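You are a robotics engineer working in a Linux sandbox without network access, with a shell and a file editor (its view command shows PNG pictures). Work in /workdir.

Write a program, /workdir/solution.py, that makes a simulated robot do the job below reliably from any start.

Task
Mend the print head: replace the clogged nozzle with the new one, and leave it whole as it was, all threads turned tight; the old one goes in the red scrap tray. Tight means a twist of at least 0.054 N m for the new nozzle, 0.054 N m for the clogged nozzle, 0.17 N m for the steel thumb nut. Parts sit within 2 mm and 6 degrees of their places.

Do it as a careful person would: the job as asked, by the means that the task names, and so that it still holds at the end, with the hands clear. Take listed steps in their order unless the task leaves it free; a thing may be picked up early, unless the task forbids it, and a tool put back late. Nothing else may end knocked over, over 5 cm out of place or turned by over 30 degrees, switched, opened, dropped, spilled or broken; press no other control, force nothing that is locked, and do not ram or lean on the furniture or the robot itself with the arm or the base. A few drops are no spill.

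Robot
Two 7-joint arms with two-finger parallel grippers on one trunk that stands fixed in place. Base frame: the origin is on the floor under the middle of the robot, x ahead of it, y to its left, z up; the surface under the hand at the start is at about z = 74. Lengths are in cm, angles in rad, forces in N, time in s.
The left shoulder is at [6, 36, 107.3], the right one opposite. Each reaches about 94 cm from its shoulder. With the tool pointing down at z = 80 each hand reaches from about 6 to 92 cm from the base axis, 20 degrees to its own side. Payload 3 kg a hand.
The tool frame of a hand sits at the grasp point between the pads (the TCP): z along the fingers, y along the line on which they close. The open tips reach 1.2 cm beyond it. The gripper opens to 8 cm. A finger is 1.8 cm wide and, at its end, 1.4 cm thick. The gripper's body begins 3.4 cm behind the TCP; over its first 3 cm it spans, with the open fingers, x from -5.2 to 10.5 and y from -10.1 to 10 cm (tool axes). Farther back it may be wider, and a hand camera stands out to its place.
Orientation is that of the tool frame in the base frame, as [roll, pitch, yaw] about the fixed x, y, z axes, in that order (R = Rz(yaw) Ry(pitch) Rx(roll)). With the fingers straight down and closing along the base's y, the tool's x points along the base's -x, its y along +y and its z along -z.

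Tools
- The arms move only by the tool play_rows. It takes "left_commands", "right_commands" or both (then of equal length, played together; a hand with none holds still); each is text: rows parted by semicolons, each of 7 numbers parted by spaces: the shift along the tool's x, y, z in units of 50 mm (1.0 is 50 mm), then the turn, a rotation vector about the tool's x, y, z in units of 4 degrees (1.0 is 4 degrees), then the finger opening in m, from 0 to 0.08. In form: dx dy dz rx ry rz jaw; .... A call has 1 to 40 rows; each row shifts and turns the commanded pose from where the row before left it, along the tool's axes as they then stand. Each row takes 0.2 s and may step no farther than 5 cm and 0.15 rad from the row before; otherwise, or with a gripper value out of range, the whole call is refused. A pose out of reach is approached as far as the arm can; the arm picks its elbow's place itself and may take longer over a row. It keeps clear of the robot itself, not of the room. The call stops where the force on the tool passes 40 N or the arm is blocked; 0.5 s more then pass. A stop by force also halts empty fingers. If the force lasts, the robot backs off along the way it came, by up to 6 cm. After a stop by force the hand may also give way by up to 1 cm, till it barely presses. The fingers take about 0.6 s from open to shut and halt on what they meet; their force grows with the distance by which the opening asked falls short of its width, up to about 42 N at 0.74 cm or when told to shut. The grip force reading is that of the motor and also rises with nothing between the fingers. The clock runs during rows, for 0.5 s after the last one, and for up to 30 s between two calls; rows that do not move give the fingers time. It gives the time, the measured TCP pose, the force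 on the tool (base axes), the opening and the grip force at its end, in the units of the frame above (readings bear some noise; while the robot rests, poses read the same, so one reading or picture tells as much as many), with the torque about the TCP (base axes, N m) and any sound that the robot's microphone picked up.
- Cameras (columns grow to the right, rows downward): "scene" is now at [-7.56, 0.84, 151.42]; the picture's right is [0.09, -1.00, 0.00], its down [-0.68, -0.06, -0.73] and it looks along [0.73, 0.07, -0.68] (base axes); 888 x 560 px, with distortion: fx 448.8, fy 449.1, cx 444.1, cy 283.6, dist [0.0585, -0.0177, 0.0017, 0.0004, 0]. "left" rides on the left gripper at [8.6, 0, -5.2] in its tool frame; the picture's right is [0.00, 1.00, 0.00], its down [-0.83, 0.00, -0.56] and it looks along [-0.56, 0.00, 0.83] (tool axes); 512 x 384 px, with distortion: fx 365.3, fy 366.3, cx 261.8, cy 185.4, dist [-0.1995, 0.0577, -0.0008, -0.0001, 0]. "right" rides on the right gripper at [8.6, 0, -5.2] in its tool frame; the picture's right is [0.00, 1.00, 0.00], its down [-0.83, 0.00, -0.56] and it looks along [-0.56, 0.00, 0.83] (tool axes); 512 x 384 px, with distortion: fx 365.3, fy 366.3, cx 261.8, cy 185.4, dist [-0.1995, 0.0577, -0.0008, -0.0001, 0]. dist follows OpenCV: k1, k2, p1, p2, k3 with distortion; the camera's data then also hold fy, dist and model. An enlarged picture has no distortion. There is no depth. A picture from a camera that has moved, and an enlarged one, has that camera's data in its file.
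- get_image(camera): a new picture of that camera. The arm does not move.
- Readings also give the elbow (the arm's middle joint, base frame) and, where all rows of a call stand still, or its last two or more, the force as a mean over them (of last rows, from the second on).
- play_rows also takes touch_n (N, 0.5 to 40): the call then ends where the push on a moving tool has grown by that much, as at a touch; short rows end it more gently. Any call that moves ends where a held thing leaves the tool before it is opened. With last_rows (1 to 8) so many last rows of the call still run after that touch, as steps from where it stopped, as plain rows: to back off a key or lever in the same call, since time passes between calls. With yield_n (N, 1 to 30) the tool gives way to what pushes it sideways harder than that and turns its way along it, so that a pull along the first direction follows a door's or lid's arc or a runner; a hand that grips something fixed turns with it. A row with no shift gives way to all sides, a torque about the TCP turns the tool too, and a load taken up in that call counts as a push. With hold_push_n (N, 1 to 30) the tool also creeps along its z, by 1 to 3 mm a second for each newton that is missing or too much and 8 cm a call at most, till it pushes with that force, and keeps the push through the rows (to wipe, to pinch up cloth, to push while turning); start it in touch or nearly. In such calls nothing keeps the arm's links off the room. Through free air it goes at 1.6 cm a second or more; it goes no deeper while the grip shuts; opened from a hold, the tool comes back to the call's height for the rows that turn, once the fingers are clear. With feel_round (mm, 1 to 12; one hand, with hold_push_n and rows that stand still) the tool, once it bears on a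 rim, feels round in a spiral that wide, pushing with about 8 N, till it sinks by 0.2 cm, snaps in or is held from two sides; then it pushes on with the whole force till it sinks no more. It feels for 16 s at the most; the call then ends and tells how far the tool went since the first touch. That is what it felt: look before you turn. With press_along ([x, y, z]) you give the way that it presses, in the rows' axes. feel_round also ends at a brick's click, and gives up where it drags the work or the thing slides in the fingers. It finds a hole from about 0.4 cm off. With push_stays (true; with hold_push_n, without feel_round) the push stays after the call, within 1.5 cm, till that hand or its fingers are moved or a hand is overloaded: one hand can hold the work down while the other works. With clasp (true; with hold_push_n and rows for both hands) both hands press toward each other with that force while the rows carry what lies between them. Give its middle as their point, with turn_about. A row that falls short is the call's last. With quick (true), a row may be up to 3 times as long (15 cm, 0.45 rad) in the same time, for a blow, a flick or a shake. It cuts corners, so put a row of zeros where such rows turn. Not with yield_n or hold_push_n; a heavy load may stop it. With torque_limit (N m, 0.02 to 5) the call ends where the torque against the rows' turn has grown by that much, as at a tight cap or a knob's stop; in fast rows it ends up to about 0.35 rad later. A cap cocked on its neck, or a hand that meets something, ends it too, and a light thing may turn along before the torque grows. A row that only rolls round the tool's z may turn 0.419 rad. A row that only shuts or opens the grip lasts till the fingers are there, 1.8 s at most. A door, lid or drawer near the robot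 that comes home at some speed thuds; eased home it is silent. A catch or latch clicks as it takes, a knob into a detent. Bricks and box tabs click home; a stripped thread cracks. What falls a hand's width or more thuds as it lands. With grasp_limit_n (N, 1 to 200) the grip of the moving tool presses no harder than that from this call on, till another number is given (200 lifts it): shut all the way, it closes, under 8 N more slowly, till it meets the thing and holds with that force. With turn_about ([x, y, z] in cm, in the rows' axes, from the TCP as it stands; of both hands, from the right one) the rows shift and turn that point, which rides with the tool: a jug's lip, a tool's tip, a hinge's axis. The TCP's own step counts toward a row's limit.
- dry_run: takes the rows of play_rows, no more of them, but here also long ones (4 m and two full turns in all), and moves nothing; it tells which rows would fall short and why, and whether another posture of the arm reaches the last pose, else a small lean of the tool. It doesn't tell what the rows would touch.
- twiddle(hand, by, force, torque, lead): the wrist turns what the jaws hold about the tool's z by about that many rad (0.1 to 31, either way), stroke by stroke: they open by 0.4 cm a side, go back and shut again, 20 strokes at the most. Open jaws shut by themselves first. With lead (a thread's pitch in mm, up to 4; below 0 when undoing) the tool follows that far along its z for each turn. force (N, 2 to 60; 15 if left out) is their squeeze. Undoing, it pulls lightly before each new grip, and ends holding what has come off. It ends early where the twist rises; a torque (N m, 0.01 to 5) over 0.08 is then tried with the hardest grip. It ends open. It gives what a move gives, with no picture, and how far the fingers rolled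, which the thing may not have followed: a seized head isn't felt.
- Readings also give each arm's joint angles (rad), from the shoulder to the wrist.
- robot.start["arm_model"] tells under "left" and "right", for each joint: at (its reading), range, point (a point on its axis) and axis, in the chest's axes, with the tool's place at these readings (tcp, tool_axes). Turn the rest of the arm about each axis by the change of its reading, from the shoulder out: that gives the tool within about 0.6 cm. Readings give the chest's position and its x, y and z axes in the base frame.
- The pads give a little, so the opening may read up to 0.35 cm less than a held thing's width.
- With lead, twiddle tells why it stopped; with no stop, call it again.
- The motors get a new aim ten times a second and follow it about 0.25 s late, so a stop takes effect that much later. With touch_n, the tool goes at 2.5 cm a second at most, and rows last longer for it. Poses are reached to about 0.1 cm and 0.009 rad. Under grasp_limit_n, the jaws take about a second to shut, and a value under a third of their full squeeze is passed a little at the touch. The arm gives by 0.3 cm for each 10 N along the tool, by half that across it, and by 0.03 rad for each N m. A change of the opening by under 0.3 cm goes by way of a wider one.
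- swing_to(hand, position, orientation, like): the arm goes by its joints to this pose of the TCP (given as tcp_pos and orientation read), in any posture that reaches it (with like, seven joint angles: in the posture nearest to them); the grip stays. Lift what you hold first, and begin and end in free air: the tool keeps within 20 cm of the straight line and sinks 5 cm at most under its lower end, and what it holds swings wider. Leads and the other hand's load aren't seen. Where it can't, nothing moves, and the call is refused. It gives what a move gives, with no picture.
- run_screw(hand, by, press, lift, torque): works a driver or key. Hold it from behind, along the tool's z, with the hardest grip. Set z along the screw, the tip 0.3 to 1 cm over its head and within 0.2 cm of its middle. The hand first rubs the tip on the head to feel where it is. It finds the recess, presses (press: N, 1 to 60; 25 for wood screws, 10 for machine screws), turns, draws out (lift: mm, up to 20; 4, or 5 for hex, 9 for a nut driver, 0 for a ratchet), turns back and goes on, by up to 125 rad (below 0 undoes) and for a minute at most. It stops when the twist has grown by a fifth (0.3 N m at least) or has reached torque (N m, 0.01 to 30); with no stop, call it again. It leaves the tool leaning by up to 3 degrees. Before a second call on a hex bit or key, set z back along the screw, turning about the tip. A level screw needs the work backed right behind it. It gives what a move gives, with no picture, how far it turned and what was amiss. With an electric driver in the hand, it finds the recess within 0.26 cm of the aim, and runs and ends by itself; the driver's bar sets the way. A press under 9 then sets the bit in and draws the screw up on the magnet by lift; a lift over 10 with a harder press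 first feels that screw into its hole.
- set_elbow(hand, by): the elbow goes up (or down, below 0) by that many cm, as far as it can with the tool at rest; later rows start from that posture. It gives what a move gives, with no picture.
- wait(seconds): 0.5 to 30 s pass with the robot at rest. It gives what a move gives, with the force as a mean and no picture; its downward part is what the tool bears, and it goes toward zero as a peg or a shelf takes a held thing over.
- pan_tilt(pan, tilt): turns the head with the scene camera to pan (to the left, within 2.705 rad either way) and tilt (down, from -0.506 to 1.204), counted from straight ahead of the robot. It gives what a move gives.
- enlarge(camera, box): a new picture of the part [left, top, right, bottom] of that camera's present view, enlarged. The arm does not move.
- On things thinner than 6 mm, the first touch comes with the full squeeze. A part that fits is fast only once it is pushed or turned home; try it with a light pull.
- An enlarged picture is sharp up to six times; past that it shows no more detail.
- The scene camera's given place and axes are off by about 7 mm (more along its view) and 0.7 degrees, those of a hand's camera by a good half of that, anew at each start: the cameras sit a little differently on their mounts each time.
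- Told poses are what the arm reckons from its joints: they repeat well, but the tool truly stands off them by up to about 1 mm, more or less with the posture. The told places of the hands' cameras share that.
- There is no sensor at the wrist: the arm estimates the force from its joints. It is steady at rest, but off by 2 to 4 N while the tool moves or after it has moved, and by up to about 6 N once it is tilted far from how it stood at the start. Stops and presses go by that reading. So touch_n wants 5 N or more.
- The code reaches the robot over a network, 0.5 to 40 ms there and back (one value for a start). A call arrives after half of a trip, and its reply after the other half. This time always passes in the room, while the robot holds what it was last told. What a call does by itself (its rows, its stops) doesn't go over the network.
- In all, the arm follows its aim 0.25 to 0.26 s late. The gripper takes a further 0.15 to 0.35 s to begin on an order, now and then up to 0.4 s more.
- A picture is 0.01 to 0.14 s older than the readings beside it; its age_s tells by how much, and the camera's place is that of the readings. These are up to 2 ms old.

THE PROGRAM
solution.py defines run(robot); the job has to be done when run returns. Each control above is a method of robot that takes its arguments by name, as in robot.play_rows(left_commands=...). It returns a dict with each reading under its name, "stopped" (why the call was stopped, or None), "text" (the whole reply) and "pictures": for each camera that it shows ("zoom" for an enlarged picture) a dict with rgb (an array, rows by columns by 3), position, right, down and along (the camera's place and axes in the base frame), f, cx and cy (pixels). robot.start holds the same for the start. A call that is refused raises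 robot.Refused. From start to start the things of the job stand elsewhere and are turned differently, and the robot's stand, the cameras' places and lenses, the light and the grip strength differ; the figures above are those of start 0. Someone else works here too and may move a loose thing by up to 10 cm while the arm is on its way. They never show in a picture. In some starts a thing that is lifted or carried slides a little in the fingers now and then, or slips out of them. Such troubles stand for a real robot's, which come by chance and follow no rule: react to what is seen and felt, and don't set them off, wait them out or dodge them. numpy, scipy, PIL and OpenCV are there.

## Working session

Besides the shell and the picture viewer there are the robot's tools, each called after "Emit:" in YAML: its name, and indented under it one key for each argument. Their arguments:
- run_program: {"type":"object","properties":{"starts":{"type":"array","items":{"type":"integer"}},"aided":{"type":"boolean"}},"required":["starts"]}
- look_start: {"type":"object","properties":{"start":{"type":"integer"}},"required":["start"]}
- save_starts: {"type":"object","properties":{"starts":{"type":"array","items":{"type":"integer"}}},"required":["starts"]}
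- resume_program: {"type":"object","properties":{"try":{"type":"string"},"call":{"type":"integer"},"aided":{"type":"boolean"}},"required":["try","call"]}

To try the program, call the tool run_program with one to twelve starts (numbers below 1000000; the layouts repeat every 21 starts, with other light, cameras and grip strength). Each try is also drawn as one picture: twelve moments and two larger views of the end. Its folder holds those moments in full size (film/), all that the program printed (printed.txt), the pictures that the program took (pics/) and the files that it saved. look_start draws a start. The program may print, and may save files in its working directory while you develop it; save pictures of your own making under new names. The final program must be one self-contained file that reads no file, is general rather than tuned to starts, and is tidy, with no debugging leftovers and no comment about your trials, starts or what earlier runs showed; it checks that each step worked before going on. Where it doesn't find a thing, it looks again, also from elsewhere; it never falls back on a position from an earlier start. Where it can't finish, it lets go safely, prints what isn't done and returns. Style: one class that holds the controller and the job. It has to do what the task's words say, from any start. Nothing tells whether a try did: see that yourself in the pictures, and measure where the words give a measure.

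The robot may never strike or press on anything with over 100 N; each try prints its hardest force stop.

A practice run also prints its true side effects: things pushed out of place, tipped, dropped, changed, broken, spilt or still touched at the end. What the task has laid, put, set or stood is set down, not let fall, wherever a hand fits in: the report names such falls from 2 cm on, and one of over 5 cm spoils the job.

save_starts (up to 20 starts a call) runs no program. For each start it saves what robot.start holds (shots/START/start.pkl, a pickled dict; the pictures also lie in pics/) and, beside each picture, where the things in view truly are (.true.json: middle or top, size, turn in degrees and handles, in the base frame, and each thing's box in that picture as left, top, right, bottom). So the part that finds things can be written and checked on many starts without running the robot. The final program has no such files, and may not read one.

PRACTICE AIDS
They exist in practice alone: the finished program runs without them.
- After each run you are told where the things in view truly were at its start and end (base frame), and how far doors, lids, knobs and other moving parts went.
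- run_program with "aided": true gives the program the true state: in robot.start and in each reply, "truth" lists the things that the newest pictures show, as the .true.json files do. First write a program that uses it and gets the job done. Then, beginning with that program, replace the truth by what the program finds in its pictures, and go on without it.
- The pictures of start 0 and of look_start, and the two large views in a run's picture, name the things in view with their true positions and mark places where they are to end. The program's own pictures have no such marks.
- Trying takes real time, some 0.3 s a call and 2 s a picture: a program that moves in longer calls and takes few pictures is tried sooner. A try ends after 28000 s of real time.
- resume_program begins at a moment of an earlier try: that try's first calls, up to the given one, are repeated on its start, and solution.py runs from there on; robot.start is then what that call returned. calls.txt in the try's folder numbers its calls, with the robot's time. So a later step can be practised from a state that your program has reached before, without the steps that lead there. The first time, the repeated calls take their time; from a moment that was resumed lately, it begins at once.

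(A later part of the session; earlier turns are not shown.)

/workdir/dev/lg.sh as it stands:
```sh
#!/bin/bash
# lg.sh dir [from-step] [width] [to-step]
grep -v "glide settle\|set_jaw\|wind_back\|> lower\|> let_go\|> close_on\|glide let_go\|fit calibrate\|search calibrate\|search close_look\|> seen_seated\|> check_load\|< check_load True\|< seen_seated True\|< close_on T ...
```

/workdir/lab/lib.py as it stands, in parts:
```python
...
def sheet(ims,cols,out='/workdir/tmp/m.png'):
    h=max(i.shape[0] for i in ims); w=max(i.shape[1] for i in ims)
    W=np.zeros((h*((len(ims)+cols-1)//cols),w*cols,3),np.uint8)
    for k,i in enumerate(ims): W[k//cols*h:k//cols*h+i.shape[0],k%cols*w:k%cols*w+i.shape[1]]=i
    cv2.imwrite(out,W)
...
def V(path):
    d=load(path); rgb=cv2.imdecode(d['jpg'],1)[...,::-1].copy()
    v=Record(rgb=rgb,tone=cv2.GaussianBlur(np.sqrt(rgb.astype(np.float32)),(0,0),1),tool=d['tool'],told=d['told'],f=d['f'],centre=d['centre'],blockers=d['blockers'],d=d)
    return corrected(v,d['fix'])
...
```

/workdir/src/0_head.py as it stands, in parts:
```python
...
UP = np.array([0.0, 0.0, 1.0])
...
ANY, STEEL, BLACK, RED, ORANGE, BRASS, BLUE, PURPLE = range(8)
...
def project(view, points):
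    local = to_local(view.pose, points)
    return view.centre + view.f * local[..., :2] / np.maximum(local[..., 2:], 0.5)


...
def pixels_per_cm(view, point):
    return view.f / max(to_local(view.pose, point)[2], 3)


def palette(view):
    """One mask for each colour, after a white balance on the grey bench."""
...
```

```bash
cd /workdir && dev/lg.sh 024_start14 4 170 | grep -v "choose face\|> examine\|< examine True\|> put_away" | head -75
```

```text
== 4 take off the clogged nozzle #157 t308 real 381
 > unscrew #157 t308 clogged nozzle
 fit check_head head v160 0.90 moved [-0.05 0.01 0. ] [76.06 6.1 78.33] yaw -90 tilt 0.0 
 < follows False
 < follows True
 > scrap #184 t375
 choose scrap 144 left [77.62 22.1 77.55] yaw 60 pitch 35 roll 0 cost 1.79 room [1. 1.9 3. ] spare 1.9 0.0s
 INJECT clogged nozzle [77.62 22.1 88.93]
 #185 t382 travel scrap [77.53, 22.1, 88.9] F [-1.8, 1.1, 0.3] w 0.0 T 0.05 {'heard': 'thud'}
 DROPPED #186 {'clogged nozzle': array([77.33, 21.97, 88.05])}
 < scrap False
 > find #187 t385 clogged nozzle
 scan clogged nozzle v189 26 ['0.27 [94.29 32.74 74.85] yaw -230 tilt 90.0', '0.23 [74.43 9.72 80.35] yaw -150 tilt 90.0', '0.23 [74.55 9.49 79.95] yaw -150 tilt 90.0'] T
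 scan clogged nozzle v190 1 ['0.19 [94.54 32.64 74.85] yaw -230 tilt 90.0'] TRUE ([94.2, 32.2, 74.8], -61.0, 90)
 scan clogged nozzle v191 9 ['0.25 [74.56 9.65 80.35] yaw -150 tilt 90.0', '0.24 [74.6 9.54 79.95] yaw -150 tilt 90.0', '0.13 [79.22 3.33 74.85] yaw 30 tilt 90.0'] TRUE (
 scan clogged nozzle v192 2 ['0.13 [72.95 17.46 76.53] yaw -90 tilt 0.0', '0.12 [73.06 17.35 76.13] yaw -90 tilt 0.0'] TRUE ([94.2, 32.2, 74.8], -61.0, 90)
 scan clogged nozzle v193 3 ['0.15 [79.29 38.81 74.85] yaw -130 tilt 90.0', '0.13 [73.13 26.01 76.53] yaw -90 tilt 0.0', '0.13 [73.25 26.05 76.13] yaw -90 tilt 0.0'] TRUE
 scan clogged nozzle v194 0 [] TRUE ([94.2, 32.2, 74.8], -61.0, 90)
 scan clogged nozzle v196 36 ['0.32 [73.8 3.73 74.85] yaw -130 tilt 90.0', '0.26 [78.07 7.81 80.35] yaw -10 tilt 90.0', '0.24 [74.14 4.2 75.45] yaw -130 tilt 90.0'] TRUE 
 scan clogged nozzle v197 10 ['0.26 [77. 6.18 76.13] yaw -90 tilt 0.0', '0.26 [76.66 7.23 77.6 ] yaw -110 tilt 90.0', '0.25 [78.04 9.07 77.6 ] yaw -190 tilt 90.0'] TRUE (
 scan clogged nozzle v198 15 ['0.36 [77.9 5.46 77.6 ] yaw 30 tilt 90.0', '0.28 [77.02 7.02 78.85] yaw -30 tilt 90.0', '0.28 [77.3 6.82 76.73] yaw -90 tilt 0.0'] TRUE ([94
 scan clogged nozzle v199 14 ['0.18 [73.91 25.35 74.85] yaw -10 tilt 90.0', '0.16 [73.98 25.36 74.85] yaw -10 tilt 90.0', '0.15 [74.21 25.35 75.25] yaw -10 tilt 90.0'] TR
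 scan clogged nozzle v200 2 ['0.09 [73.8 17.1 75.25] yaw -150 tilt 90.0', '0.08 [74.48 15.37 74.85] yaw 10 tilt 90.0'] TRUE ([94.2, 32.2, 74.8], -61.0, 90)
 scan clogged nozzle v201 9 ['0.16 [65.81 12.66 74.85] yaw -210 tilt 90.0', '0.14 [65.94 16.01 74.85] yaw 10 tilt 90.0', '0.12 [65.03 20.01 75.25] yaw 70 tilt 90.0'] TRUE
 stance clogged nozzle [203, 205] 0.51 [78.41 6.99 78.9 ] yaw -90 tilt 0.0 axis [0. 0. 1.] TRUE ([94.2, 32.2, 74.8], -61.0, 90)
 < put_away False
 > pick_up #205 t411 clogged nozzle
 choose plan_grasp 9504 left [78.86 6.91 80.57] yaw -10 pitch 0 roll 0 cost 4.01 room [0.33 5.25 3. ] spare 2.0 4.4s
 choose plan_grasp 270 left [78.96 6.94 80.37] yaw -5 pitch 0 roll 0 cost 1.63 room [0.46 5.05 3. ] spare 1.9 0.2s
 fit close_look clogged nozzle v209 0.53 moved [-0.05 0.03 0. ] [77.63 8.57 78.9 ] yaw -90 tilt 0.0 TRUE ([94.2, 32.2, 74.8], -61.0, 90)
 < pick_up False
 > find #210 t425 clogged nozzle
 stance clogged nozzle [212, 214] 0.41 [75.86 8.3 80.93] yaw -90 tilt 0.0 axis [0. 0. 1.] TRUE ([94.2, 32.2, 74.8], -61.0, 90)
 < examine False
 scan clogged nozzle v216 20 ['0.26 [78.66 6.86 77.6 ] yaw -10 tilt 90.0', '0.26 [75.61 7.22 78.85] yaw -70 tilt 90.0', '0.26 [75.86 10.26 81.23] yaw -90 tilt 0.0'] TRUE 
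 scan clogged nozzle v217 4 ['0.45 [75.93 5.59 75.45] yaw -90 tilt 90.0', '0.36 [74.19 6.44 74.85] yaw -90 tilt 90.0', '0.16 [78.65 1.57 74.85] yaw 70 tilt 90.0'] TRUE ([
 scan clogged nozzle v218 4 ['0.44 [75.94 5.72 75.45] yaw -90 tilt 90.0', '0.34 [74.17 6.45 74.85] yaw -90 tilt 90.0', '0.15 [78.7 1.47 74.85] yaw 70 tilt 90.0'] TRUE ([9
 scan clogged nozzle v219 5 ['0.25 [77.35 7.47 79.95] yaw 10 tilt 90.0', '0.24 [75.81 6.44 74.85] yaw -110 tilt 90.0', '0.22 [76.63 5.38 75.45] yaw -70 tilt 90.0'] TRUE (
 scan clogged nozzle v220 4 ['0.43 [75.94 5.73 75.45] yaw -90 tilt 90.0', '0.37 [75.95 6.59 74.85] yaw -90 tilt 90.0', '0.30 [73.67 17.23 76.53] yaw -90 tilt 0.0'] TRUE (
 scan clogged nozzle v221 5 ['0.44 [75.98 5.67 75.45] yaw -90 tilt 90.0', '0.41 [76.14 7.92 74.85] yaw -90 tilt 90.0', '0.20 [75.44 6.43 77.6 ] yaw -30 tilt 90.0'] TRUE (
 stance clogged nozzle [223, 225] 0.34 [75.62 7.26 75.47] yaw -71 tilt 90.0 axis [0.95 0.33 0. ] TRUE ([94.2, 32.2, 74.8], -61.0, 90)
 < examine False
 scan clogged nozzle v227 29 ['0.25 [77.89 5. 78.85] yaw 10 tilt 90.0', '0.23 [76.65 5.32 75.45] yaw 30 tilt 90.0', '0.19 [65.32 16.71 74.85] yaw -110 tilt 90.0'] TRUE ([
 scan clogged nozzle v228 7 ['0.38 [71.84 6.98 74.85] yaw -170 tilt 90.0', '0.36 [72.97 7.05 75.45] yaw -190 tilt 90.0', '0.35 [74.75 7.13 77.6 ] yaw -150 tilt 90.0'] TRU
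 scan clogged nozzle v229 7 ['0.37 [74.89 6.95 77.6 ] yaw -170 tilt 90.0', '0.36 [72.06 6.93 74.85] yaw -170 tilt 90.0', '0.33 [72.48 6.93 75.45] yaw -170 tilt 90.0'] TRU
 scan clogged nozzle v230 3 ['0.17 [66.48 18.35 76.13] yaw -90 tilt 0.0', '0.16 [66.9 18.17 76.53] yaw -90 tilt 0.0', '0.16 [66.49 18.35 76.13] yaw -90 tilt 0.0'] TRUE ([
 scan clogged nozzle v231 7 ['0.17 [71.63 25.46 74.85] yaw -50 tilt 90.0', '0.15 [66.18 19.08 74.85] yaw 70 tilt 90.0', '0.15 [71.97 25.25 75.25] yaw -50 tilt 90.0'] TRUE
 scan clogged nozzle v232 4 ['0.22 [71.6 25.29 74.85] yaw -50 tilt 90.0', '0.18 [74.51 16.35 76.53] yaw -90 tilt 0.0', '0.17 [74.26 16.5 76.13] yaw -90 tilt 0.0'] TRUE ([
 stance clogged nozzle [234, 236] 0.33 [73.67 5.85 74.87] yaw 13 tilt 90.0 axis [-0.23 0.97 0. ] TRUE ([94.2, 32.2, 74.8], -61.0, 90)
 < examine False
 scan clogged nozzle v239 17 ['0.34 [95.55 32.3 74.85] yaw 90 tilt 90.0', '0.30 [75.61 8.48 74.85] yaw 30 tilt 90.0', '0.26 [75.04 7.55 75.45] yaw 90 tilt 90.0'] TRUE ([9
 scan clogged nozzle v240 6 ['0.30 [95.09 32.25 74.85] yaw -250 tilt 90.0', '0.28 [75.7 8.47 74.85] yaw 30 tilt 90.0', '0.24 [74.96 7.44 75.45] yaw 90 tilt 90.0'] TRUE ([
 scan clogged nozzle v241 8 ['0.34 [95.08 32.31 74.85] yaw -250 tilt 90.0', '0.28 [75.65 8.46 74.85] yaw 30 tilt 90.0', '0.23 [74.98 7.9 75.45] yaw -250 tilt 90.0'] TRUE 
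 scan clogged nozzle v242 16 ['0.15 [ 65.82 -30.92 74.85] yaw 70 tilt 90.0', '0.14 [ 65.9 -30.94 74.85] yaw 70 tilt 90.0', '0.12 [ 82.68 -40.22 74.85] yaw -110 tilt 90.0'
 scan clogged nozzle v243 2 ['0.09 [57.48 42.36 74.85] yaw -230 tilt 90.0', '0.09 [49.58 39.45 74.85] yaw -150 tilt 90.0'] TRUE ([94.2, 32.2, 74.8], -61.0, 90)
 scan clogged nozzle v244 8 ['0.34 [95.08 32.32 74.85] yaw -250 tilt 90.0', '0.26 [75.67 8.55 74.85] yaw 30 tilt 90.0', '0.25 [74.94 7.52 75.45] yaw 90 tilt 90.0'] TRUE (
 stance clogged nozzle [246, 248] 0.76 [94.38 32.25 74.87] yaw -242 tilt 90.0 axis [-0.88 -0.47 0. ] TRUE ([94.2, 32.2, 74.8], -61.0, 90)
 < put_away False
 > pick_up #248 t480 clogged nozzle
 choose plan_grasp 56 left [93.26 31.65 75.84] yaw -152 pitch 50 roll 0 cost 2.59 room [3. 0.22 1.54] spare 1.0 0.0s
 choose plan_grasp 12 left [93.43 31.74 75.84] yaw -152 pitch 50 roll 0 cost 2.09 room [3. 0.22 1.39] spare 0.9 0.0s
 fit close_look clogged nozzle v251 0.78 moved [0.01 0.07 0. ] [94.39 32.33 74.87] yaw -242 tilt 90.0 TRUE ([94.2, 32.2, 74.8], -61.0, 90)
 choose plan_grasp 12 left [93.44 31.81 75.84] yaw -152 pitch 50 roll 0 cost 2.10 room [3. 0.22 1.34] spare 0.9 0.0s
 fit close_look clogged nozzle v254 0.82 moved [0.01 0.07 0. ] [94.38 32.29 74.87] yaw -242 tilt 90.0 TRUE ([94.2, 32.2, 74.8], -61.0, 90)
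 < pick_up True
 > scrap #260 t495
 choose scrap 144 left [77.37 21.68 76.9 ] yaw -140 pitch 25 roll 0 cost 0.87 room [0.89 1.29 3. ] spare 11.3 0.0s
 INJECT clogged nozzle [82.19 24.71 80.43]
 DROPPED #262 {'clogged nozzle': array([79.08, 22.7 , 79.75])}
 < scrap False
 > find #263 t504 clogged nozzle
 scan clogged nozzle v266 30 ['0.32 [64.69 16.38 74.85] yaw -110 tilt 90.0', '0.29 [85.21 22.69 74.85] yaw 10 tilt 90.0', '0.25 [78.81 1.12 75.45] yaw 90 tilt 90.0'] TRUE
 scan clogged nozzle v267 3 ['0.12 [65.8 16.04 74.85] yaw 10 tilt 90.0', '0.12 [73.08 17.94 76.13] yaw -90 tilt 0.0', '0.12 [73.32 18.12 76.53] yaw -90 tilt 0.0'] TRUE ([
 scan clogged nozzle v268 1 ['0.32 [85.3 22.69 74.85] yaw 10 tilt 90.0'] TRUE ([85.1, 22.6, 74.8], -171.0, 90)
 scan clogged nozzle v269 13 ['0.36 [79.28 0.43 74.85] yaw 90 tilt 90.0', '0.30 [78.85 1.04 75.45] yaw 90 tilt 90.0', '0.21 [74.66 9.76 80.35] yaw -150 tilt 90.0'] TRUE (
```

```bash
cd /workdir && sed -i 's/> seen_seated\\|/> seen_seated\\|choose face\\|> examine\\|< examine True\\|> put_away\\|/' dev/lg.sh; dev/lg.sh 024_start14 4 170 5 | grep -v "scan " | tail -22;  dev/lg.sh 024_start14 5 170 | grep -v "scan " | head -34
```

```text
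 DROPPED #262 {'clogged nozzle': array([79.08, 22.7 , 79.75])}
 < scrap False
 > find #263 t504 clogged nozzle
 stance clogged nozzle [273, 275] 0.36 [78.81 0.46 74.87] yaw 87 tilt 90.0 axis [-1. 0.04 0. ] TRUE ([85.1, 22.6, 74.8], -171.0, 90)
 < examine False
 stance clogged nozzle [284, 286] 0.26 [75.28 0.93 77.62] yaw -55 tilt 90.0 axis [0.82 0.57 0. ] TRUE ([85.1, 22.6, 74.8], -171.0, 90)
 < examine False
 stance clogged nozzle [296, 298] 0.82 [85.21 22.64 74.87] yaw 9 tilt 90.0 axis [-0.15 0.99 0. ] TRUE ([85.1, 22.6, 74.8], -171.0, 90)
 < put_away False
 > pick_up #298 t567 clogged nozzle
 choose plan_grasp 56 left [85.11 23.25 75.72] yaw -81 pitch 0 roll 0 cost 3.18 room [0.18 0.4 2.46] spare -0.3 0.0s
 choose plan_grasp 78 left [85.11 23.25 75.72] yaw -81 pitch 0 roll 0 cost 3.18 room [0.18 0.4 2.46] spare -0.3 0.1s
 fit close_look clogged nozzle v301 0.87 moved [ 0.02 -0.1 0. ] [85.21 22.63 74.87] yaw 8 tilt 90.0 TRUE ([85.1, 22.6, 74.8], -171.0, 90)
 choose plan_grasp 78 left [85.12 23.25 75.72] yaw -82 pitch 0 roll 0 cost 3.11 room [0.19 0.4 2.45] spare -0.3 0.0s
 fit close_look clogged nozzle v304 0.84 moved [-0.03 0.07 0. ] [85.18 22.7 74.87] yaw 8 tilt 90.0 TRUE ([85.1, 22.6, 74.8], -171.0, 90)
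 < pick_up True
 > scrap #310 t581
 choose scrap 144 left [77.38 21.32 76.7 ] yaw -90 pitch 25 roll 0 cost 1.12 room [0.7 1.1 3. ] spare 4.6 0.1s
 fit close_look scrap tray v312 0.71 moved [0.07 0.1 0. ] [77.23 21.79 75.37] yaw -90 tilt 0.0 TRUE ([77.0, 21.5, 75.2], -90.0, 0)
 #314 t586 glide lower [77.23, 21.47, 76.65] F [-1.1, 0.6, 1.3] w 1.36 T 0.02 TOUCH 
 < scrap True
== 5 put on the new nozzle #316 t589 real 658
== 5 put on the new nozzle #316 t589 real 658
 > pick_up #316 t589 new nozzle
 choose plan_grasp 9504 right [ 91.7 -13.59 77.47] yaw 210 pitch 30 roll -10 cost 8.64 room [3. 1.42 0.12] spare -0.4 0.7s
 choose plan_grasp 252 right [ 92.02 -13.35 77.75] yaw 205 pitch 35 roll -10 cost 8.00 room [3. 1.68 0.32] spare -0.1 0.1s
 > calibrate #316 t589
 fix [0.32 0.38 0.13] [-0.28 0.06 0.28] head [76.06 6.1 74.12] -0.07
 fit close_look new nozzle v338 0.88 moved [0. 0.05 0. ] [ 92.28 -13.37 76.13] yaw -90 tilt 0.0 TRUE ([92.4, -13.4, 76.0], -5.0, 0)
 choose plan_grasp 243 right [ 92.16 -13.14 77.73] yaw 200 pitch 35 roll -15 cost 7.28 room [3. 1.47 0.53] spare -0.3 0.2s
 fit close_look new nozzle v341 0.79 moved [0.04 0.07 0. ] [ 92.25 -13.33 76.13] yaw -90 tilt 0.0 TRUE ([92.4, -13.4, 76.0], -5.0, 0)
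 < pick_up True
 > set_in #347 t635
 choose set_in 36 right [75.91 6.05 83.25] yaw 200 pitch 40 roll 0 cost 0.00 room [1.11 7.6 3. ] spare 8.6 0.0s
 fit check_load new nozzle v350 0.85 moved [ 0.05 -0.01 -0.1 ] [76.06 6.14 82.99] yaw -89 tilt 1.9 TRUE ([76.2, 6.2, 83.0], -4.0, 3)
 load [76.06 6.14 82.99] yaw -89 tilt 1.9
 fit check_head head v350 0.49 moved [-0.02 -0.07 0. ] [76.04 6.03 77.77] yaw -90 tilt 0.0 
 #354 t644 glide lower [75.82, 5.99, 82.75] F [-1.1, 2.0, 1.9] w 1.39 T -0.01 TOUCH 
 < lower -0.10
 fit seen_seated new nozzle v357 0.81 moved [-0.02 0.01 0.39] [76.03 6.05 81.32] yaw -90 tilt 0.6 TRUE ([76.0, 6.0, 80.8], -5.0, 0)
 < seen_seated False
 < set_in False
 > pick_up #357 t647 new nozzle
 > find #358 t648 new nozzle
 stance new nozzle [360, 362] 0.90 [75.99 6.03 80.93] yaw -90 tilt 0.0 axis [0. 0. 1.] TRUE ([76.0, 6.0, 80.8], -5.0, 0)
 choose plan_grasp 9504 left [75.99 6.03 82.4 ] yaw -70 pitch 0 roll 0 cost 0.49 room [0.59 7.08 3. ] spare 4.4 0.0s
 choose plan_grasp 270 left [75.99 6.03 82.4 ] yaw -75 pitch 0 roll 0 cost 0.49 room [0.59 7.08 3. ] spare 4.4 0.0s
 fit close_look new nozzle v368 0.62 moved [ 0.04 -0.06 0. ] [75.98 7.07 80.93] yaw -90 tilt 0.0 TRUE ([76.0, 6.0, 80.8], -5.0, 0)
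 choose plan_grasp 270 left [75.98 7.07 82.4 ] yaw -70 pitch 0 roll 0 cost 0.52 room [0.58 7.08 3. ] spare 4.8 0.0s
 fit close_look new nozzle v371 0.61 moved [0. 0.02 0. ] [75.73 7.32 80.93] yaw -90 tilt 0.0 TRUE ([76.0, 6.0, 80.8], -5.0, 0)
 < close_on False
 > miss #376 t675 new nozzle
 < miss False
 < pick_up False
 > pick_up #378 t678 new nozzle
 > find #379 t680 new nozzle
```

```bash
cd /workdir && for r in 6 8 20; do echo "#### $r"; dev/lg.sh 024_start$r 5 165 | grep -v "^ File\|^ \^\|^ ~\|^ try\|^ if\|^ r =\|^ raise\|Traceback\|^ self\|^ return\|fit check\|fit close" | awk '/scan/{n++; if(n>3) next} {print}' | tail -22; done
```

```text
#### 6
 < park False
 > pick_up #248 t477 new nozzle
 > find #249 t478 new nozzle
 stance new nozzle [265, 267] 0.55 [ 71.72 -16.78 74.74] yaw -126 tilt 90.0 axis [ 0.81 -0.59 0. ] TRUE ([71.7, -16.8, 74.8], 61.0, 90)
 choose plan_grasp 56 right [ 72.46 -17.32 75.66] yaw 144 pitch -20 roll 0 cost 1.78 room [2.64 0.19 1.05] spare 6.0 0.0s
 choose plan_grasp 27 right [ 72.46 -17.32 75.66] yaw 144 pitch -20 roll 0 cost 1.78 room [2.64 0.19 1.05] spare 6.0 0.0s
 choose plan_grasp 27 right [ 72.44 -17.23 75.66] yaw 153 pitch -20 roll 0 cost 1.68 room [2.12 0.19 1.58] spare 5.3 0.0s
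 < pick_up True
 > set_in #280 t522
 choose set_in 36 right [75.2 1.38 82.14] yaw 150 pitch 70 roll 0 cost 1.42 room [0.37 4.7 3. ] spare 7.3 0.0s
 INJECT new nozzle [74.75 -1.4 83.84]
 DROPPED #282 {'new nozzle': array([75.86, 0.95, 83.57])}
 < set_in False
 > pick_up #282 t531 new nozzle
 > find #283 t532 new nozzle
 stance new nozzle [286, 288] 0.50 [76.88 1.07 79.54] yaw 70 tilt 90.0 axis [-0.94 0.35 0. ] TRUE ([81.0, -4.9, 75.2], 9.0, 59)
 < examine False
 stance new nozzle [295, 297] 0.58 [78.3 2.65 77.61] yaw 90 tilt 76.7 axis [-0.97 -0.02 0.23] TRUE ([81.0, -4.9, 75.2], 9.0, 59)
 choose plan_grasp 80 right [77.55 2.64 78.59] yaw 1 pitch -10 roll 0 cost 13.67 room [-0.65 3.23 3. ] spare 1.8 0.1s
 choose plan_grasp 77 right [78.09 2.65 78.68] yaw 1 pitch -10 roll 0 cost 13.07 room [-0.53 3.33 3. ] spare 1.3 0.2s
RuntimeError: there is no room to take the new nozzle

#### 8
 INJECT new nozzle [67.24 -4.12 83.67]
 DROPPED #202 {'new nozzle': array([67.12, -7.49, 83.54])}
 < set_in False
 > pick_up #202 t440 new nozzle
 > find #203 t441 new nozzle
 stance new nozzle [205, 207] 0.46 [67.81 -9.21 79.47] yaw 55 tilt 90.0 axis [-0.82 0.57 0. ] TRUE ([70.5, -7.3, 78.8], -18.0, 90)
 < examine False
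 scan new nozzle v209 18 ['0.28 [65.39 -9.79 82.45] yaw -90 tilt 0.0', '0.18 [70.52 -7.47 78.67] yaw -10 tilt 90.0', '0.15 [ 90.45 -14.9 74.67] yaw -70 tilt 90.0'] T
 scan new nozzle v210 8 ['0.25 [65.39 -9.78 82.45] yaw -90 tilt 0.0', '0.17 [70.54 -7.35 78.67] yaw -10 tilt 90.0', '0.16 [ 64.19 -10.36 75.95] yaw -90 tilt 0.0'] TR
 scan new nozzle v211 5 ['0.23 [65.39 -9.77 82.45] yaw -90 tilt 0.0', '0.19 [70.46 -7.37 78.67] yaw -10 tilt 90.0', '0.12 [74.27 -5.25 74.67] yaw -230 tilt 90.0'] TR
 stance new nozzle [216, 218] 0.40 [68.25 -9.22 81.17] yaw -252 tilt 90.0 axis [-0.95 -0.3 0. ] TRUE ([70.5, -7.3, 78.8], -18.0, 90)
 < examine False
 stance new nozzle [226, 228] 0.37 [70.82 -6.87 76.04] yaw -90 tilt 11.5 axis [-0.18 -0.08 0.98] TRUE ([70.5, -7.3, 78.8], -18.0, 90)
 < examine False
 stance new nozzle [238, 240] 0.33 [ 73.22 -11.28 74.69] yaw -27 tilt 90.0 axis [0.46 0.89 0. ] TRUE ([70.5, -7.3, 78.8], -18.0, 90)
 < examine False
 stance new nozzle [269, 271] 0.43 [67.66 -6.7 77.44] yaw -228 tilt 90.0 axis [-0.74 -0.68 0. ] TRUE ([70.5, -7.3, 78.8], -18.0, 90)
 < examine False
 stance new nozzle [283, 285] 0.29 [70.71 -6.84 76.12] yaw -91 tilt 11.1 axis [-0.16 -0.11 0.98] TRUE ([70.5, -7.3, 78.8], -18.0, 90)
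 < examine False
RuntimeError: the new nozzle was not found

#### 20
 choose plan_grasp 270 left [80.35 10.29 83.06] yaw -70 pitch 0 roll 0 cost 0.00 room [1.28 7.78 3. ] spare 1.9 0.0s
 < lower 1.42
 < pick_up True
 > set_in #231 t457
 choose set_in 36 left [80.89 10.98 82.79] yaw -70 pitch 0 roll 0 cost 0.00 room [1.02 7.51 3. ] spare 1.6 0.0s
 load [80.89 10.97 83.03] yaw -90 tilt 0.1
 < check_load False
 < set_in False
 > park #233 t458
 choose park 14400 left [69.88 19.47 77.49] yaw -70 pitch 0 roll 0 cost 5.78 room [3. 2.21 3. ] spare 13.9 0.0s
 INJECT new nozzle [79.79 11.82 84.49]
 DROPPED #235 {'new nozzle': array([77.62, 13.52, 83.65])}
 < park False
 > pick_up #236 t466 new nozzle
 > find #237 t467 new nozzle
 stance new nozzle [246, 248] 0.35 [82.85 9.49 77.58] yaw 10 tilt 90.0 axis [-0.17 0.99 0. ] TRUE ([71.9, 13.0, 74.8], 8.0, 90)
 < examine False
 stance new nozzle [257, 259] 0.81 [71.77 12.95 74.83] yaw -172 tilt 90.0 axis [ 0.14 -0.99 0. ] TRUE ([71.9, 13.0, 74.8], 8.0, 90)
 choose plan_grasp 56 left [71.87 12.19 75.67] yaw -82 pitch 10 roll 0 cost 20.95 room [-0.93 0.24 3. ] spare 8.0 0.1s
 choose plan_grasp 61 left [71.75 12.55 75.79] yaw -82 pitch 5 roll -5 cost 14.55 room [-0.44 0.22 3. ] spare 10.6 0.3s
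RuntimeError: there is no room to take the new nozzle
```

```bash
cd /workdir && dev/lg.sh 024_start10 5 165 | head -5; dev/lg.sh 024_start15 2 200 | grep "INJECT\|stance\|DROP" | head; grep "stance\|INJECT" runs/024_start{4,6,8,9,10,20}/log.txt | sed 's/runs.024_start//; s/.log.txt://; s/  */ /g; s/axis.*TRUE//' | cut -c1-150
```

```text
== 5 put on the new nozzle #155 t354 real 440
 > pick_up #155 t354 new nozzle
 choose plan_grasp 56 left [77.62 5.45 80.51] yaw -119 pitch 50 roll 0 cost 12.78 room [-0.46 4.99 1.13] spare 1.7 0.0s
 choose plan_grasp 12 left [77.62 5.45 80.51] yaw -119 pitch 50 roll 0 cost 12.78 room [-0.46 4.99 1.13] spare 1.7 0.0s
Traceback (most recent call last):
4 INJECT new nozzle [75.44 -1.96 84.49]
4 stance new nozzle [168, 170] 0.47 [76.91 1.04 79.51] yaw 68 tilt 90.0  ([67.5, -5.3, 74.8], 115.0, 90)
4 stance new nozzle [179, 181] 0.42 [75.55 1.23 78.84] yaw -88 tilt 19.2  ([67.5, -5.3, 74.8], 115.0, 90)
4 stance new nozzle [190, 192] 0.26 [76.77 1.06 81.21] yaw -8 tilt 90.0  ([67.5, -5.3, 74.8], 115.0, 90)
4 stance new nozzle [203, 205] 0.79 [67.55 -5.32 74.73] yaw -63 tilt 90.0  ([67.5, -5.3, 74.8], 115.0, 90)
4 stance new nozzle [231, 233] 0.74 [89.32 -7.51 74.73] yaw -103 tilt 90.0  ([89.3, -7.5, 74.7], -103.0, 90)
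4 INJECT new nozzle [71.04 11.77 86.23]
4 stance new nozzle [262, 264] 0.78 [63.87 20.5 74.73] yaw -210 tilt 90.0  ([63.8, 20.5, 74.8], 151.0, 90)
6 INJECT heater cover [ 73.68 -10.18 81.73]
6 stance heater cover [117, 119] 0.93 [77.07 -8.46 75.32] yaw -156 tilt 90.0  ([77.0, -8.4, 75.3], 24.0, 90)
6 stance new nozzle [167, 169] 0.49 [76.26 0.55 78.77] yaw -90 tilt 0.0  ([70.5, -18.1, 74.8], 40.0, 90)
6 stance new nozzle [178, 180] 0.41 [76.29 -0.66 81.26] yaw 51 tilt 90.0  ([70.5, -18.1, 74.8], 40.0, 90)
6 stance new nozzle [192, 194] 0.37 [78.89 2.19 76.64] yaw -90 tilt 0.0  ([70.5, -18.1, 74.8], 40.0, 90)
6 stance new nozzle [219, 221] 0.48 [94.58 -6.22 76.02] yaw -90 tilt 0.0  ([70.5, -18.1, 74.8], 40.0, 90)
6 stance new nozzle [230, 232] 0.69 [ 70.44 -18.26 74.82] yaw -96 tilt 89.3  ([70.5, -18.1, 74.8], 40.0, 90)
6 INJECT new nozzle [ 71.96 -17.17 78.44]
6 stance new nozzle [265, 267] 0.55 [ 71.72 -16.78 74.74] yaw -126 tilt 90.0  ([71.7, -16.8, 74.8], 61.0, 90)
6 INJECT new nozzle [74.75 -1.4 83.84]
6 stance new nozzle [286, 288] 0.50 [76.88 1.07 79.54] yaw 70 tilt 90.0  ([81.0, -4.9, 75.2], 9.0, 59)
6 stance new nozzle [295, 297] 0.58 [78.3 2.65 77.61] yaw 90 tilt 76.7  ([81.0, -4.9, 75.2], 9.0, 59)
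8 INJECT heater cover [70.88 -5.76 84.64]
8 stance heater cover [152, 154] 0.70 [77.32 0.69 75.09] yaw -90 tilt 0.0  ([77.4, 0.7, 75.1], -65.0, 0)
8 INJECT new nozzle [67.24 -4.12 83.67]
8 stance new nozzle [205, 207] 0.46 [67.81 -9.21 79.47] yaw 55 tilt 90.0  ([70.5, -7.3, 78.8], -18.0, 90)
8 stance new nozzle [216, 218] 0.40 [68.25 -9.22 81.17] yaw -252 tilt 90.0  ([70.5, -7.3, 78.8], -18.0, 90)
8 stance new nozzle [226, 228] 0.37 [70.82 -6.87 76.04] yaw -90 tilt 11.5  ([70.5, -7.3, 78.8], -18.0, 90)
8 stance new nozzle [238, 240] 0.33 [ 73.22 -11.28 74.69] yaw -27 tilt 90.0  ([70.5, -7.3, 78.8], -18.0, 90)
8 stance new nozzle [269, 271] 0.43 [67.66 -6.7 77.44] yaw -228 tilt 90.0  ([70.5, -7.3, 78.8], -18.0, 90)
8 stance new nozzle [283, 285] 0.29 [70.71 -6.84 76.12] yaw -91 tilt 11.1  ([70.5, -7.3, 78.8], -18.0, 90)
9 INJECT thumb nut [70.62 1.94 85.46]
9 stance thumb nut [88, 90] 0.83 [70.71 1.72 74.96] yaw -90 tilt 0.0  ([70.8, 1.8, 74.9], -32.0, 0)
9 INJECT heater cover [67.39 18.51 78.68]
9 stance heater cover [117, 119] 0.69 [67.5 16.67 75.16] yaw -90 tilt 0.0  ([67.5, 16.8, 75.1], -162.0, 0)
9 INJECT cooling duct [62.01 10.38 86.21]
9 stance cooling duct [249, 251] 0.93 [59.9 9.28 75.01] yaw -89 tilt 0.0  ([60.0, 9.4, 75.0], -89.0, 0)
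9 INJECT thumb nut [70.67 1.68 83.22]
9 stance thumb nut [291, 293] 0.72 [74.47 0.19 74.96] yaw 90 tilt 180.0  ([74.5, 0.3, 74.9], -175.0, 180)
9 stance thumb nut [319, 321] 0.86 [66.99 0.97 75.16] yaw -121 tilt 64.0  ([67.1, 1.0, 75.1], -179.0, 64)
10 stance new nozzle [30, 32] 0.51 [78.24 6.56 79.55] yaw -209 tilt 90.0  ([80.7, 3.0, 76.6], -95.0, 0)
10 INJECT cooling duct [74.81 6.01 85.92]
10 stance cooling duct [106, 109] 0.68 [59.65 5.58 75.02] yaw 84 tilt 180.0  ([59.5, 5.5, 75.0], -96.0, 180)
20 INJECT thumb nut [74.34 1.02 82.31]
20 stance thumb nut [90, 92] 0.76 [77.21 -9.85 75.03] yaw 90 tilt 180.0  ([77.3, -9.7, 74.9], 42.0, 180)
20 stance new nozzle [198, 200] 0.48 [80.35 11.64 79.61] yaw -166 tilt 90.0  ([80.2, 11.0, 82.5], -53.0, 0)
20 stance new nozzle [209, 211] 0.35 [82.26 9.31 77.58] yaw -9 tilt 90.0  ([80.2, 11.0, 82.5], -53.0, 0)
20 stance new nozzle [216, 218] 0.53 [79.8 10.35 81.59] yaw -90 tilt 0.0  ([80.2, 11.0, 82.5], -53.0, 0)
20 INJECT new nozzle [79.79 11.82 84.49]
20 stance new nozzle [246, 248] 0.35 [82.85 9.49 77.58] yaw 10 tilt 90.0  ([71.9, 13.0, 74.8], 8.0, 90)
20 stance new nozzle [257, 259] 0.81 [71.77 12.95 74.83] yaw -172 tilt 90.0  ([71.9, 13.0, 74.8], 8.0, 90)
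```

```bash
cd /workdir && dev/lg.sh 024_start6 5 175 | head -13; echo; dev/lg.sh 024_start20 5 175 | head -19; echo; dev/lg.sh 024_start10 0 200 1 | grep "nozzle" | head -6; dev/lg.sh 024_start4 5 175 | grep -A8 "203, 205" | tail -7
```

```text
== 5 put on the new nozzle #153 t335 real 425
 > pick_up #153 t335 new nozzle
 choose plan_grasp 9504 right [ 76.91 -11.13 77.49] yaw 90 pitch 0 roll 0 cost 0.07 room [0.82 2.28 1.86] spare 4.9 0.0s
 choose plan_grasp 270 right [ 76.91 -11.13 77.49] yaw 90 pitch 0 roll 0 cost 0.07 room [0.82 2.28 1.86] spare 4.9 0.0s
 fit close_look new nozzle v157 0.14 moved [0.12 0.08 0. ] [ 79.2 -13.38 76.02] yaw -90 tilt 0.0 TRUE ([70.5, -18.1, 74.8], 40.0, 90)
 < pick_up False
 > pick_up #157 t341 new nozzle
 > find #158 t342 new nozzle
 scan new nozzle v160 24 ['0.35 [76.27 0.61 78.77] yaw -90 tilt 0.0', '0.20 [76.36 1.47 81.24] yaw -210 tilt 90.0', '0.20 [75.43 2.48 74.74] yaw 70 tilt 90.0'] TRUE ([70.5, -1
 scan new nozzle v161 7 ['0.27 [76.22 0.64 78.77] yaw -90 tilt 0.0', '0.22 [75.5 2.56 74.74] yaw 70 tilt 90.0', '0.16 [74.32 -1.99 82.52] yaw -90 tilt 0.0'] TRUE ([70.5, -18.1
 scan new nozzle v162 7 ['0.26 [76.22 0.64 78.77] yaw -90 tilt 0.0', '0.19 [79.08 6.64 74.74] yaw 90 tilt 90.0', '0.18 [75.54 2.48 74.74] yaw 70 tilt 90.0'] TRUE ([70.5, -18.1
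 scan new nozzle v163 9 ['0.18 [ 70.38 -18.64 76.02] yaw -90 tilt 0.0', '0.15 [ 70.75 -18.77 76.02] yaw -90 tilt 0.0', '0.13 [ 70.94 -18.75 76.02] yaw -90 tilt 0.0'] TRUE ([70
 scan new nozzle v164 8 ['0.12 [ 82.14 -20.07 76.02] yaw -90 tilt 0.0', '0.10 [ 81.42 -22.15 74.74] yaw -10 tilt 90.0', '0.10 [ 83.2 -22.18 74.74] yaw -10 tilt 90.0'] TRUE ([7

== 5 put on the new nozzle #148 t356 real 458
 > pick_up #148 t356 new nozzle
 choose plan_grasp 9504 left [77.34 12.23 77.76] yaw 0 pitch 0 roll 0 cost 3.77 room [0.37 2.48 3. ] spare 4.9 3.2s
 choose plan_grasp 270 left [77.24 12.23 77.56] yaw 0 pitch 0 roll 0 cost 1.59 room [0.47 2.28 3. ] spare 5.0 0.2s
 fit close_look new nozzle v151 0.75 moved [ 0.08 -0.02 0. ] [77.68 12.21 76.09] yaw -90 tilt 0.0 TRUE ([77.3, 12.3, 76.6], -53.0, 0)
 choose plan_grasp 270 left [77.13 12.21 77.56] yaw 0 pitch 0 roll 0 cost 1.18 room [0.58 2.28 3. ] spare 5.0 0.1s
 fit close_look new nozzle v154 0.60 moved [ 0.04 -0.06 0. ] [77.71 12.15 76.09] yaw -90 tilt 0.0 TRUE ([77.3, 12.3, 76.6], -53.0, 0)
 < pick_up True
 > set_in #161 t376
 choose set_in 36 left [80.27 10.93 82.91] yaw 0 pitch -0 roll 0 cost 0.00 room [0.92 7.62 3. ] spare 2.3 0.0s
 fit check_load new nozzle v163 0.60 moved [-0. -0.03 -0.01] [80.8 10.95 83.21] yaw -90 tilt 1.2 TRUE ([80.4, 11.0, 83.7], -53.0, 2)
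 load [80.8 10.95 83.21] yaw -90 tilt 1.2
 fit check_head head v163 0.86 moved [ 0.05 -0.02 0. ] [80.91 10.91 77.73] yaw -90 tilt 0.0 
 #167 t382 glide lower [80.35, 10.9, 83.51] F [0.8, 1.2, -0.1] w 1.43 T 0.06 TOUCH 
 #168 t383 glide lower [80.36, 10.9, 83.5] F [0.6, 1.7, 0.4] w 1.43 T 0.07 TOUCH 
 < lower 1.09
 fit check_load new nozzle v171 0.58 moved [ 0.02 -0.02 -0.01] [80.91 10.9 83.07] yaw -90 tilt 0.9 TRUE ([80.5, 11.0, 83.6], -53.0, 2)
 load [80.95 10.88 83.12] yaw -90 tilt 6.3
 fit check_head head v171 0.87 moved [-0. -0.01 0. ] [80.91 10.9 77.73] yaw -90 tilt 0.0 

 scan new nozzle v4 20 ['0.10 [ 58.43 -14.63 76.01] yaw -90 tilt 0.0', '0.09 [ 56.72 -14.63 76.01] yaw -90 tilt 0.0', '0.09 [ 88.55 -14.4 76.01] yaw -90 tilt 0.0'] TRUE ([80.7, 3.0, 76.6], -95.0, 0)
 scan new nozzle v6 10 ['0.07 [ 56.71 -14.55 76.01] yaw -90 tilt 0.0', '0.07 [ 58.17 -14.53 76.01] yaw -90 tilt 0.0', '0.07 [ 56.7 -14.56 76.01] yaw -90 tilt 0.0'] TRUE ([80.7, 3.0, 76.6], -95.0, 0)
 scan new nozzle v7 12 ['0.13 [83.15 3.72 76.01] yaw -90 tilt 0.0', '0.09 [ 91.98 -14.27 76.01] yaw -90 tilt 0.0', '0.08 [ 92.2 -14.33 76.01] yaw -90 tilt 0.0'] TRUE ([80.7, 3.0, 76.6], -95.0, 0)
 > find #28 t88 new nozzle
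 stance new nozzle [30, 32] 0.51 [78.24 6.56 79.55] yaw -209 tilt 90.0 axis [-0.48 -0.88 0. ] TRUE ([80.7, 3.0, 76.6], -95.0, 0)
 choose plan_grasp 61 right [67.97 -5.11 75.62] yaw 27 pitch 10 roll 0 cost 4.72 room [0.76 0.29 3. ] spare 7.0 0.0s
 fit close_look new nozzle v208 0.84 moved [0.11 0.02 0. ] [67.54 -5.25 74.73] yaw -65 tilt 90.0 TRUE ([67.5, -5.3, 74.8], 115.0, 90)
 choose plan_grasp 61 right [67.97 -5.05 75.62] yaw 25 pitch 10 roll 0 cost 4.70 room [0.77 0.29 3. ] spare 7.0 0.0s
 fit close_look new nozzle v211 0.82 moved [0.11 0. 0. ] [67.57 -5.29 74.73] yaw -65 tilt 90.0 TRUE ([67.5, -5.3, 74.8], 115.0, 90)
 < pick_up True
 > set_in #217 t438
 choose set_in 36 None 0.1s
```

```bash
cd /workdir && cat > lab/t1.py <<'E'
exec(open('/workdir/lab/lib.py').read())
ims=[];ms=[]
for r,n,name in (('8',209,'new nozzle'),('10',4,'new nozzle'),('20',151,'new nozzle'),('14',189,'clogged nozzle'),('14',268,'clogged nozzle'),('6',157,'new nozzle')):
    v=V(f'runs/024_start{r}/view_{n}.pkl'); c=np.array(v.d['truth'][name]['centre']) if n!=157 else v.d['head'][0]+4*UP; M=palette(v)
    s=pixels_per_cm(v,c); u=project(v,c); k=260/(11*s); W=np.array([[k,0,130-k*u[0]],[0,k,130-k*u[1]]])
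    ims.append(cv2.warpAffine(np.ascontiguousarray(v.rgb[...,::-1]),W,(260,260),flags=cv2.INTER_CUBIC))
    h,sa,va=v.hsv; soot=(va<0.5)&(sa>0.22)&(h>10)&(h<45)
    ms.append(cv2.warpAffine(np.uint8(np.dstack([M[STEEL]*90,M[BRASS]*255,soot*255])),W,(260,260)))
sheet(ims+ms,6)
E
python3 lab/t1.py
```

```text
(no output)
```

View /workdir/tmp/m.png

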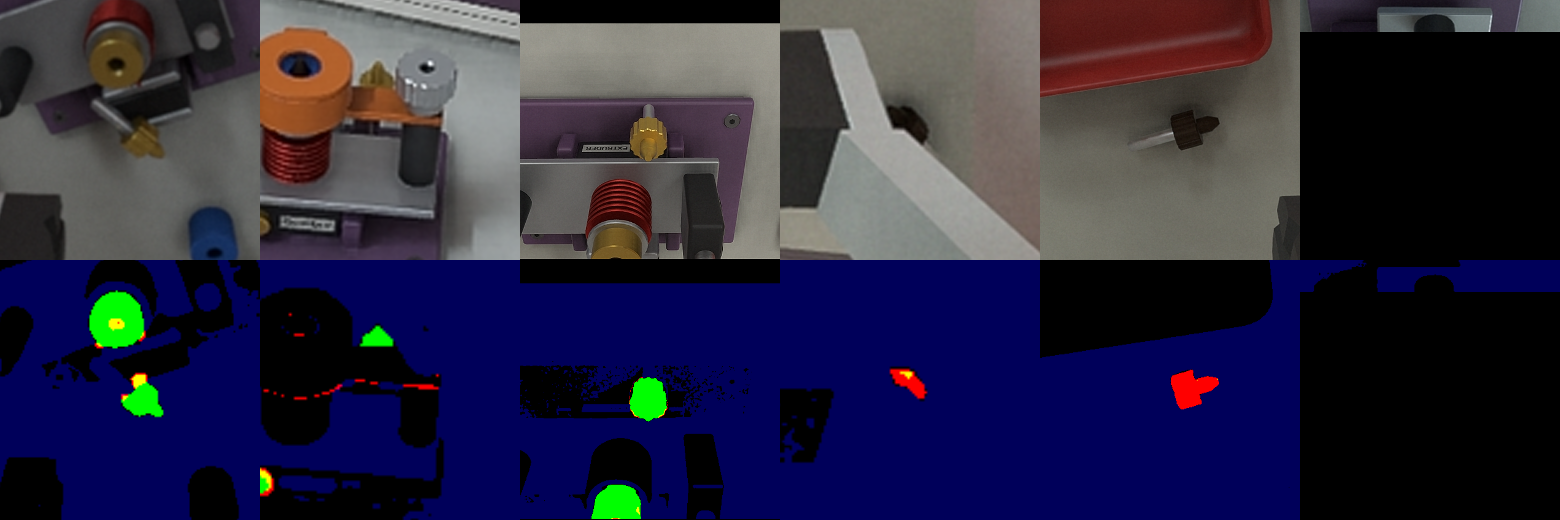

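```bash
cd /workdir && dev/lg.sh 024_start4 5 175 6 | grep -v "scan\|fit c" | sed -n '/choose set_in 36 None/,$p' | head -30; dev/lg.sh 024_start9 8 175 | grep  "choose p\|choose s\|lower"
```

```text
 choose set_in 36 None 0.1s
 < set_in False
 > park #217 t438
 choose park 10800 right [88.32 -8.55 76.51] yaw 0 pitch -35 roll 0 cost 11.12 room [1.9 0.69 1.09] spare 1.3 2.3s
 #219 t450 glide lower [88.33, -8.53, 76.32] F [-2.1, -0.2, 0.3] w 1.36 T 0.08 TOUCH 
 < lower -0.19
 < park False
 > pick_up #221 t453 new nozzle
 > find #222 t454 new nozzle
 stance new nozzle [231, 233] 0.74 [89.32 -7.51 74.73] yaw -103 tilt 90.0 axis [ 0.97 -0.23 0. ] TRUE ([89.3, -7.5, 74.7], -103.0, 90)
 choose plan_grasp 56 right [89.42 -7.53 75.75] yaw 167 pitch 50 roll 0 cost 22.87 room [ 0.05 0.27 -0.6 ] spare 0.2 0.0s
 choose plan_grasp 12 right [89.71 -7.6 75.72] yaw 167 pitch 45 roll 0 cost 15.29 room [ 1.39 0.22 -0.24] spare -0.3 0.0s
 choose plan_grasp 12 right [89.3 -7.5 75.73] yaw 167 pitch 40 roll 0 cost 15.07 room [ 1.91 0.22 -0.21] spare -0.3 0.0s
 #244 t478 glide lower [89.02, -7.51, 75.45] F [-0.7, -3.1, 4.1] w 2.31 T 0.18 TOUCH 
 < lower -0.27
 < pick_up True
 > set_in #248 t483
 choose set_in 36 None 0.1s
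 < set_in False
 > park #248 t483
 choose park 10800 right [64.51 18.66 75.8 ] yaw 170 pitch 49 roll 0 cost 15.42 room [3. 0.31 2.37] spare 5.4 2.1s
 INJECT new nozzle [71.04 11.77 86.23]
 #249 t493 travel lower_load [68.36, 14.38, 86.24] F [-4.1, 0.0, -1.6] w 0.0 T 0.19 {'heard': 'thud'}
 DROPPED #250 {'new nozzle': array([68.77, 14.29, 85.1 ])}
 < park False
 > pick_up #251 t496 new nozzle
 > find #252 t497 new nozzle
 stance new nozzle [262, 264] 0.78 [63.87 20.5 74.73] yaw -210 tilt 90.0 axis [-0.5 -0.87 0. ] TRUE ([63.8, 20.5, 74.8], 151.0, 90)
 choose plan_grasp 56 right [63.42 19.71 75.65] yaw 60 pitch -20 roll 0 cost 1.58 room [2.62 0.22 3. ] spare 5.3 0.0s
 choose plan_grasp 27 right [63.42 19.71 75.65] yaw 60 pitch -20 roll 0 cost 1.58 room [2.62 0.22 3. ] spare 5.3 0.0s
 choose plan_grasp 8856 left [70.71 1.72 75.94] yaw -170 pitch 0 roll 0 cost 0.16 room [0.9 0.73 3. ] spare 6.6 0.1s
 choose plan_grasp 270 left [70.71 1.72 75.94] yaw -165 pitch 0 roll 0 cost 0.15 room [0.99 0.73 3. ] spare 6.6 0.0s
 choose plan_grasp 270 left [70.7 1.72 75.94] yaw -165 pitch 0 roll 0 cost 0.15 room [0.98 0.73 3. ] spare 6.6 0.0s
 choose set_in 36 left [75.98 5.94 83.01] yaw -120 pitch 0 roll 0 cost 0.08 room [1.2 7.8 3. ] spare 4.4 0.0s
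 choose plan_grasp 1512 left [74.15 -0.08 75.68] yaw -140 pitch 50 roll 0 cost 12.65 room [1.9 0.17 2.04] spare 5.3 0.0s
 choose plan_grasp 72 left [74.31 0.03 75.68] yaw -135 pitch 50 roll 0 cost 12.61 room [1.87 0.17 1.26] spare 4.1 0.0s
 choose plan_grasp 72 left [74.3 0.06 75.68] yaw -135 pitch 50 roll 0 cost 12.61 room [1.85 0.17 1.25] spare 4.2 0.0s
 choose set_in 36 None 0.0s
 choose park 10800 left [67.19 0.58 75.79] yaw -40 pitch -25 roll 0 cost 15.83 room [0.9 0.3 3. ] spare 15.4 0.0s
 #307 t615 glide lower [67.24, 0.58, 75.87] F [0.5, 0.7, 0.1] w 2.3 T 0.04 TOUCH 
 choose plan_grasp 340 left [67.35 0.64 76.04] yaw -211 pitch -10 roll 10 cost 2.93 room [0.66 0.19 2.92] spare 5.4 0.0s
 choose plan_grasp 90 left [67.37 0.58 76.33] yaw -211 pitch -15 roll 15 cost 2.60 room [0.98 0.19 2.45] spare 3.4 0.0s
 choose plan_grasp 61 left [67.36 0.56 76.33] yaw -210 pitch -15 roll 15 cost 2.60 room [1.01 0.19 2.4 ] spare 3.4 0.0s
 choose set_in 36 left [75.31 5.37 83.1 ] yaw -140 pitch 50 roll 0 cost 0.12 room [1. 7.59 3. ] spare 9.2 0.0s
 < lower -0.33
```

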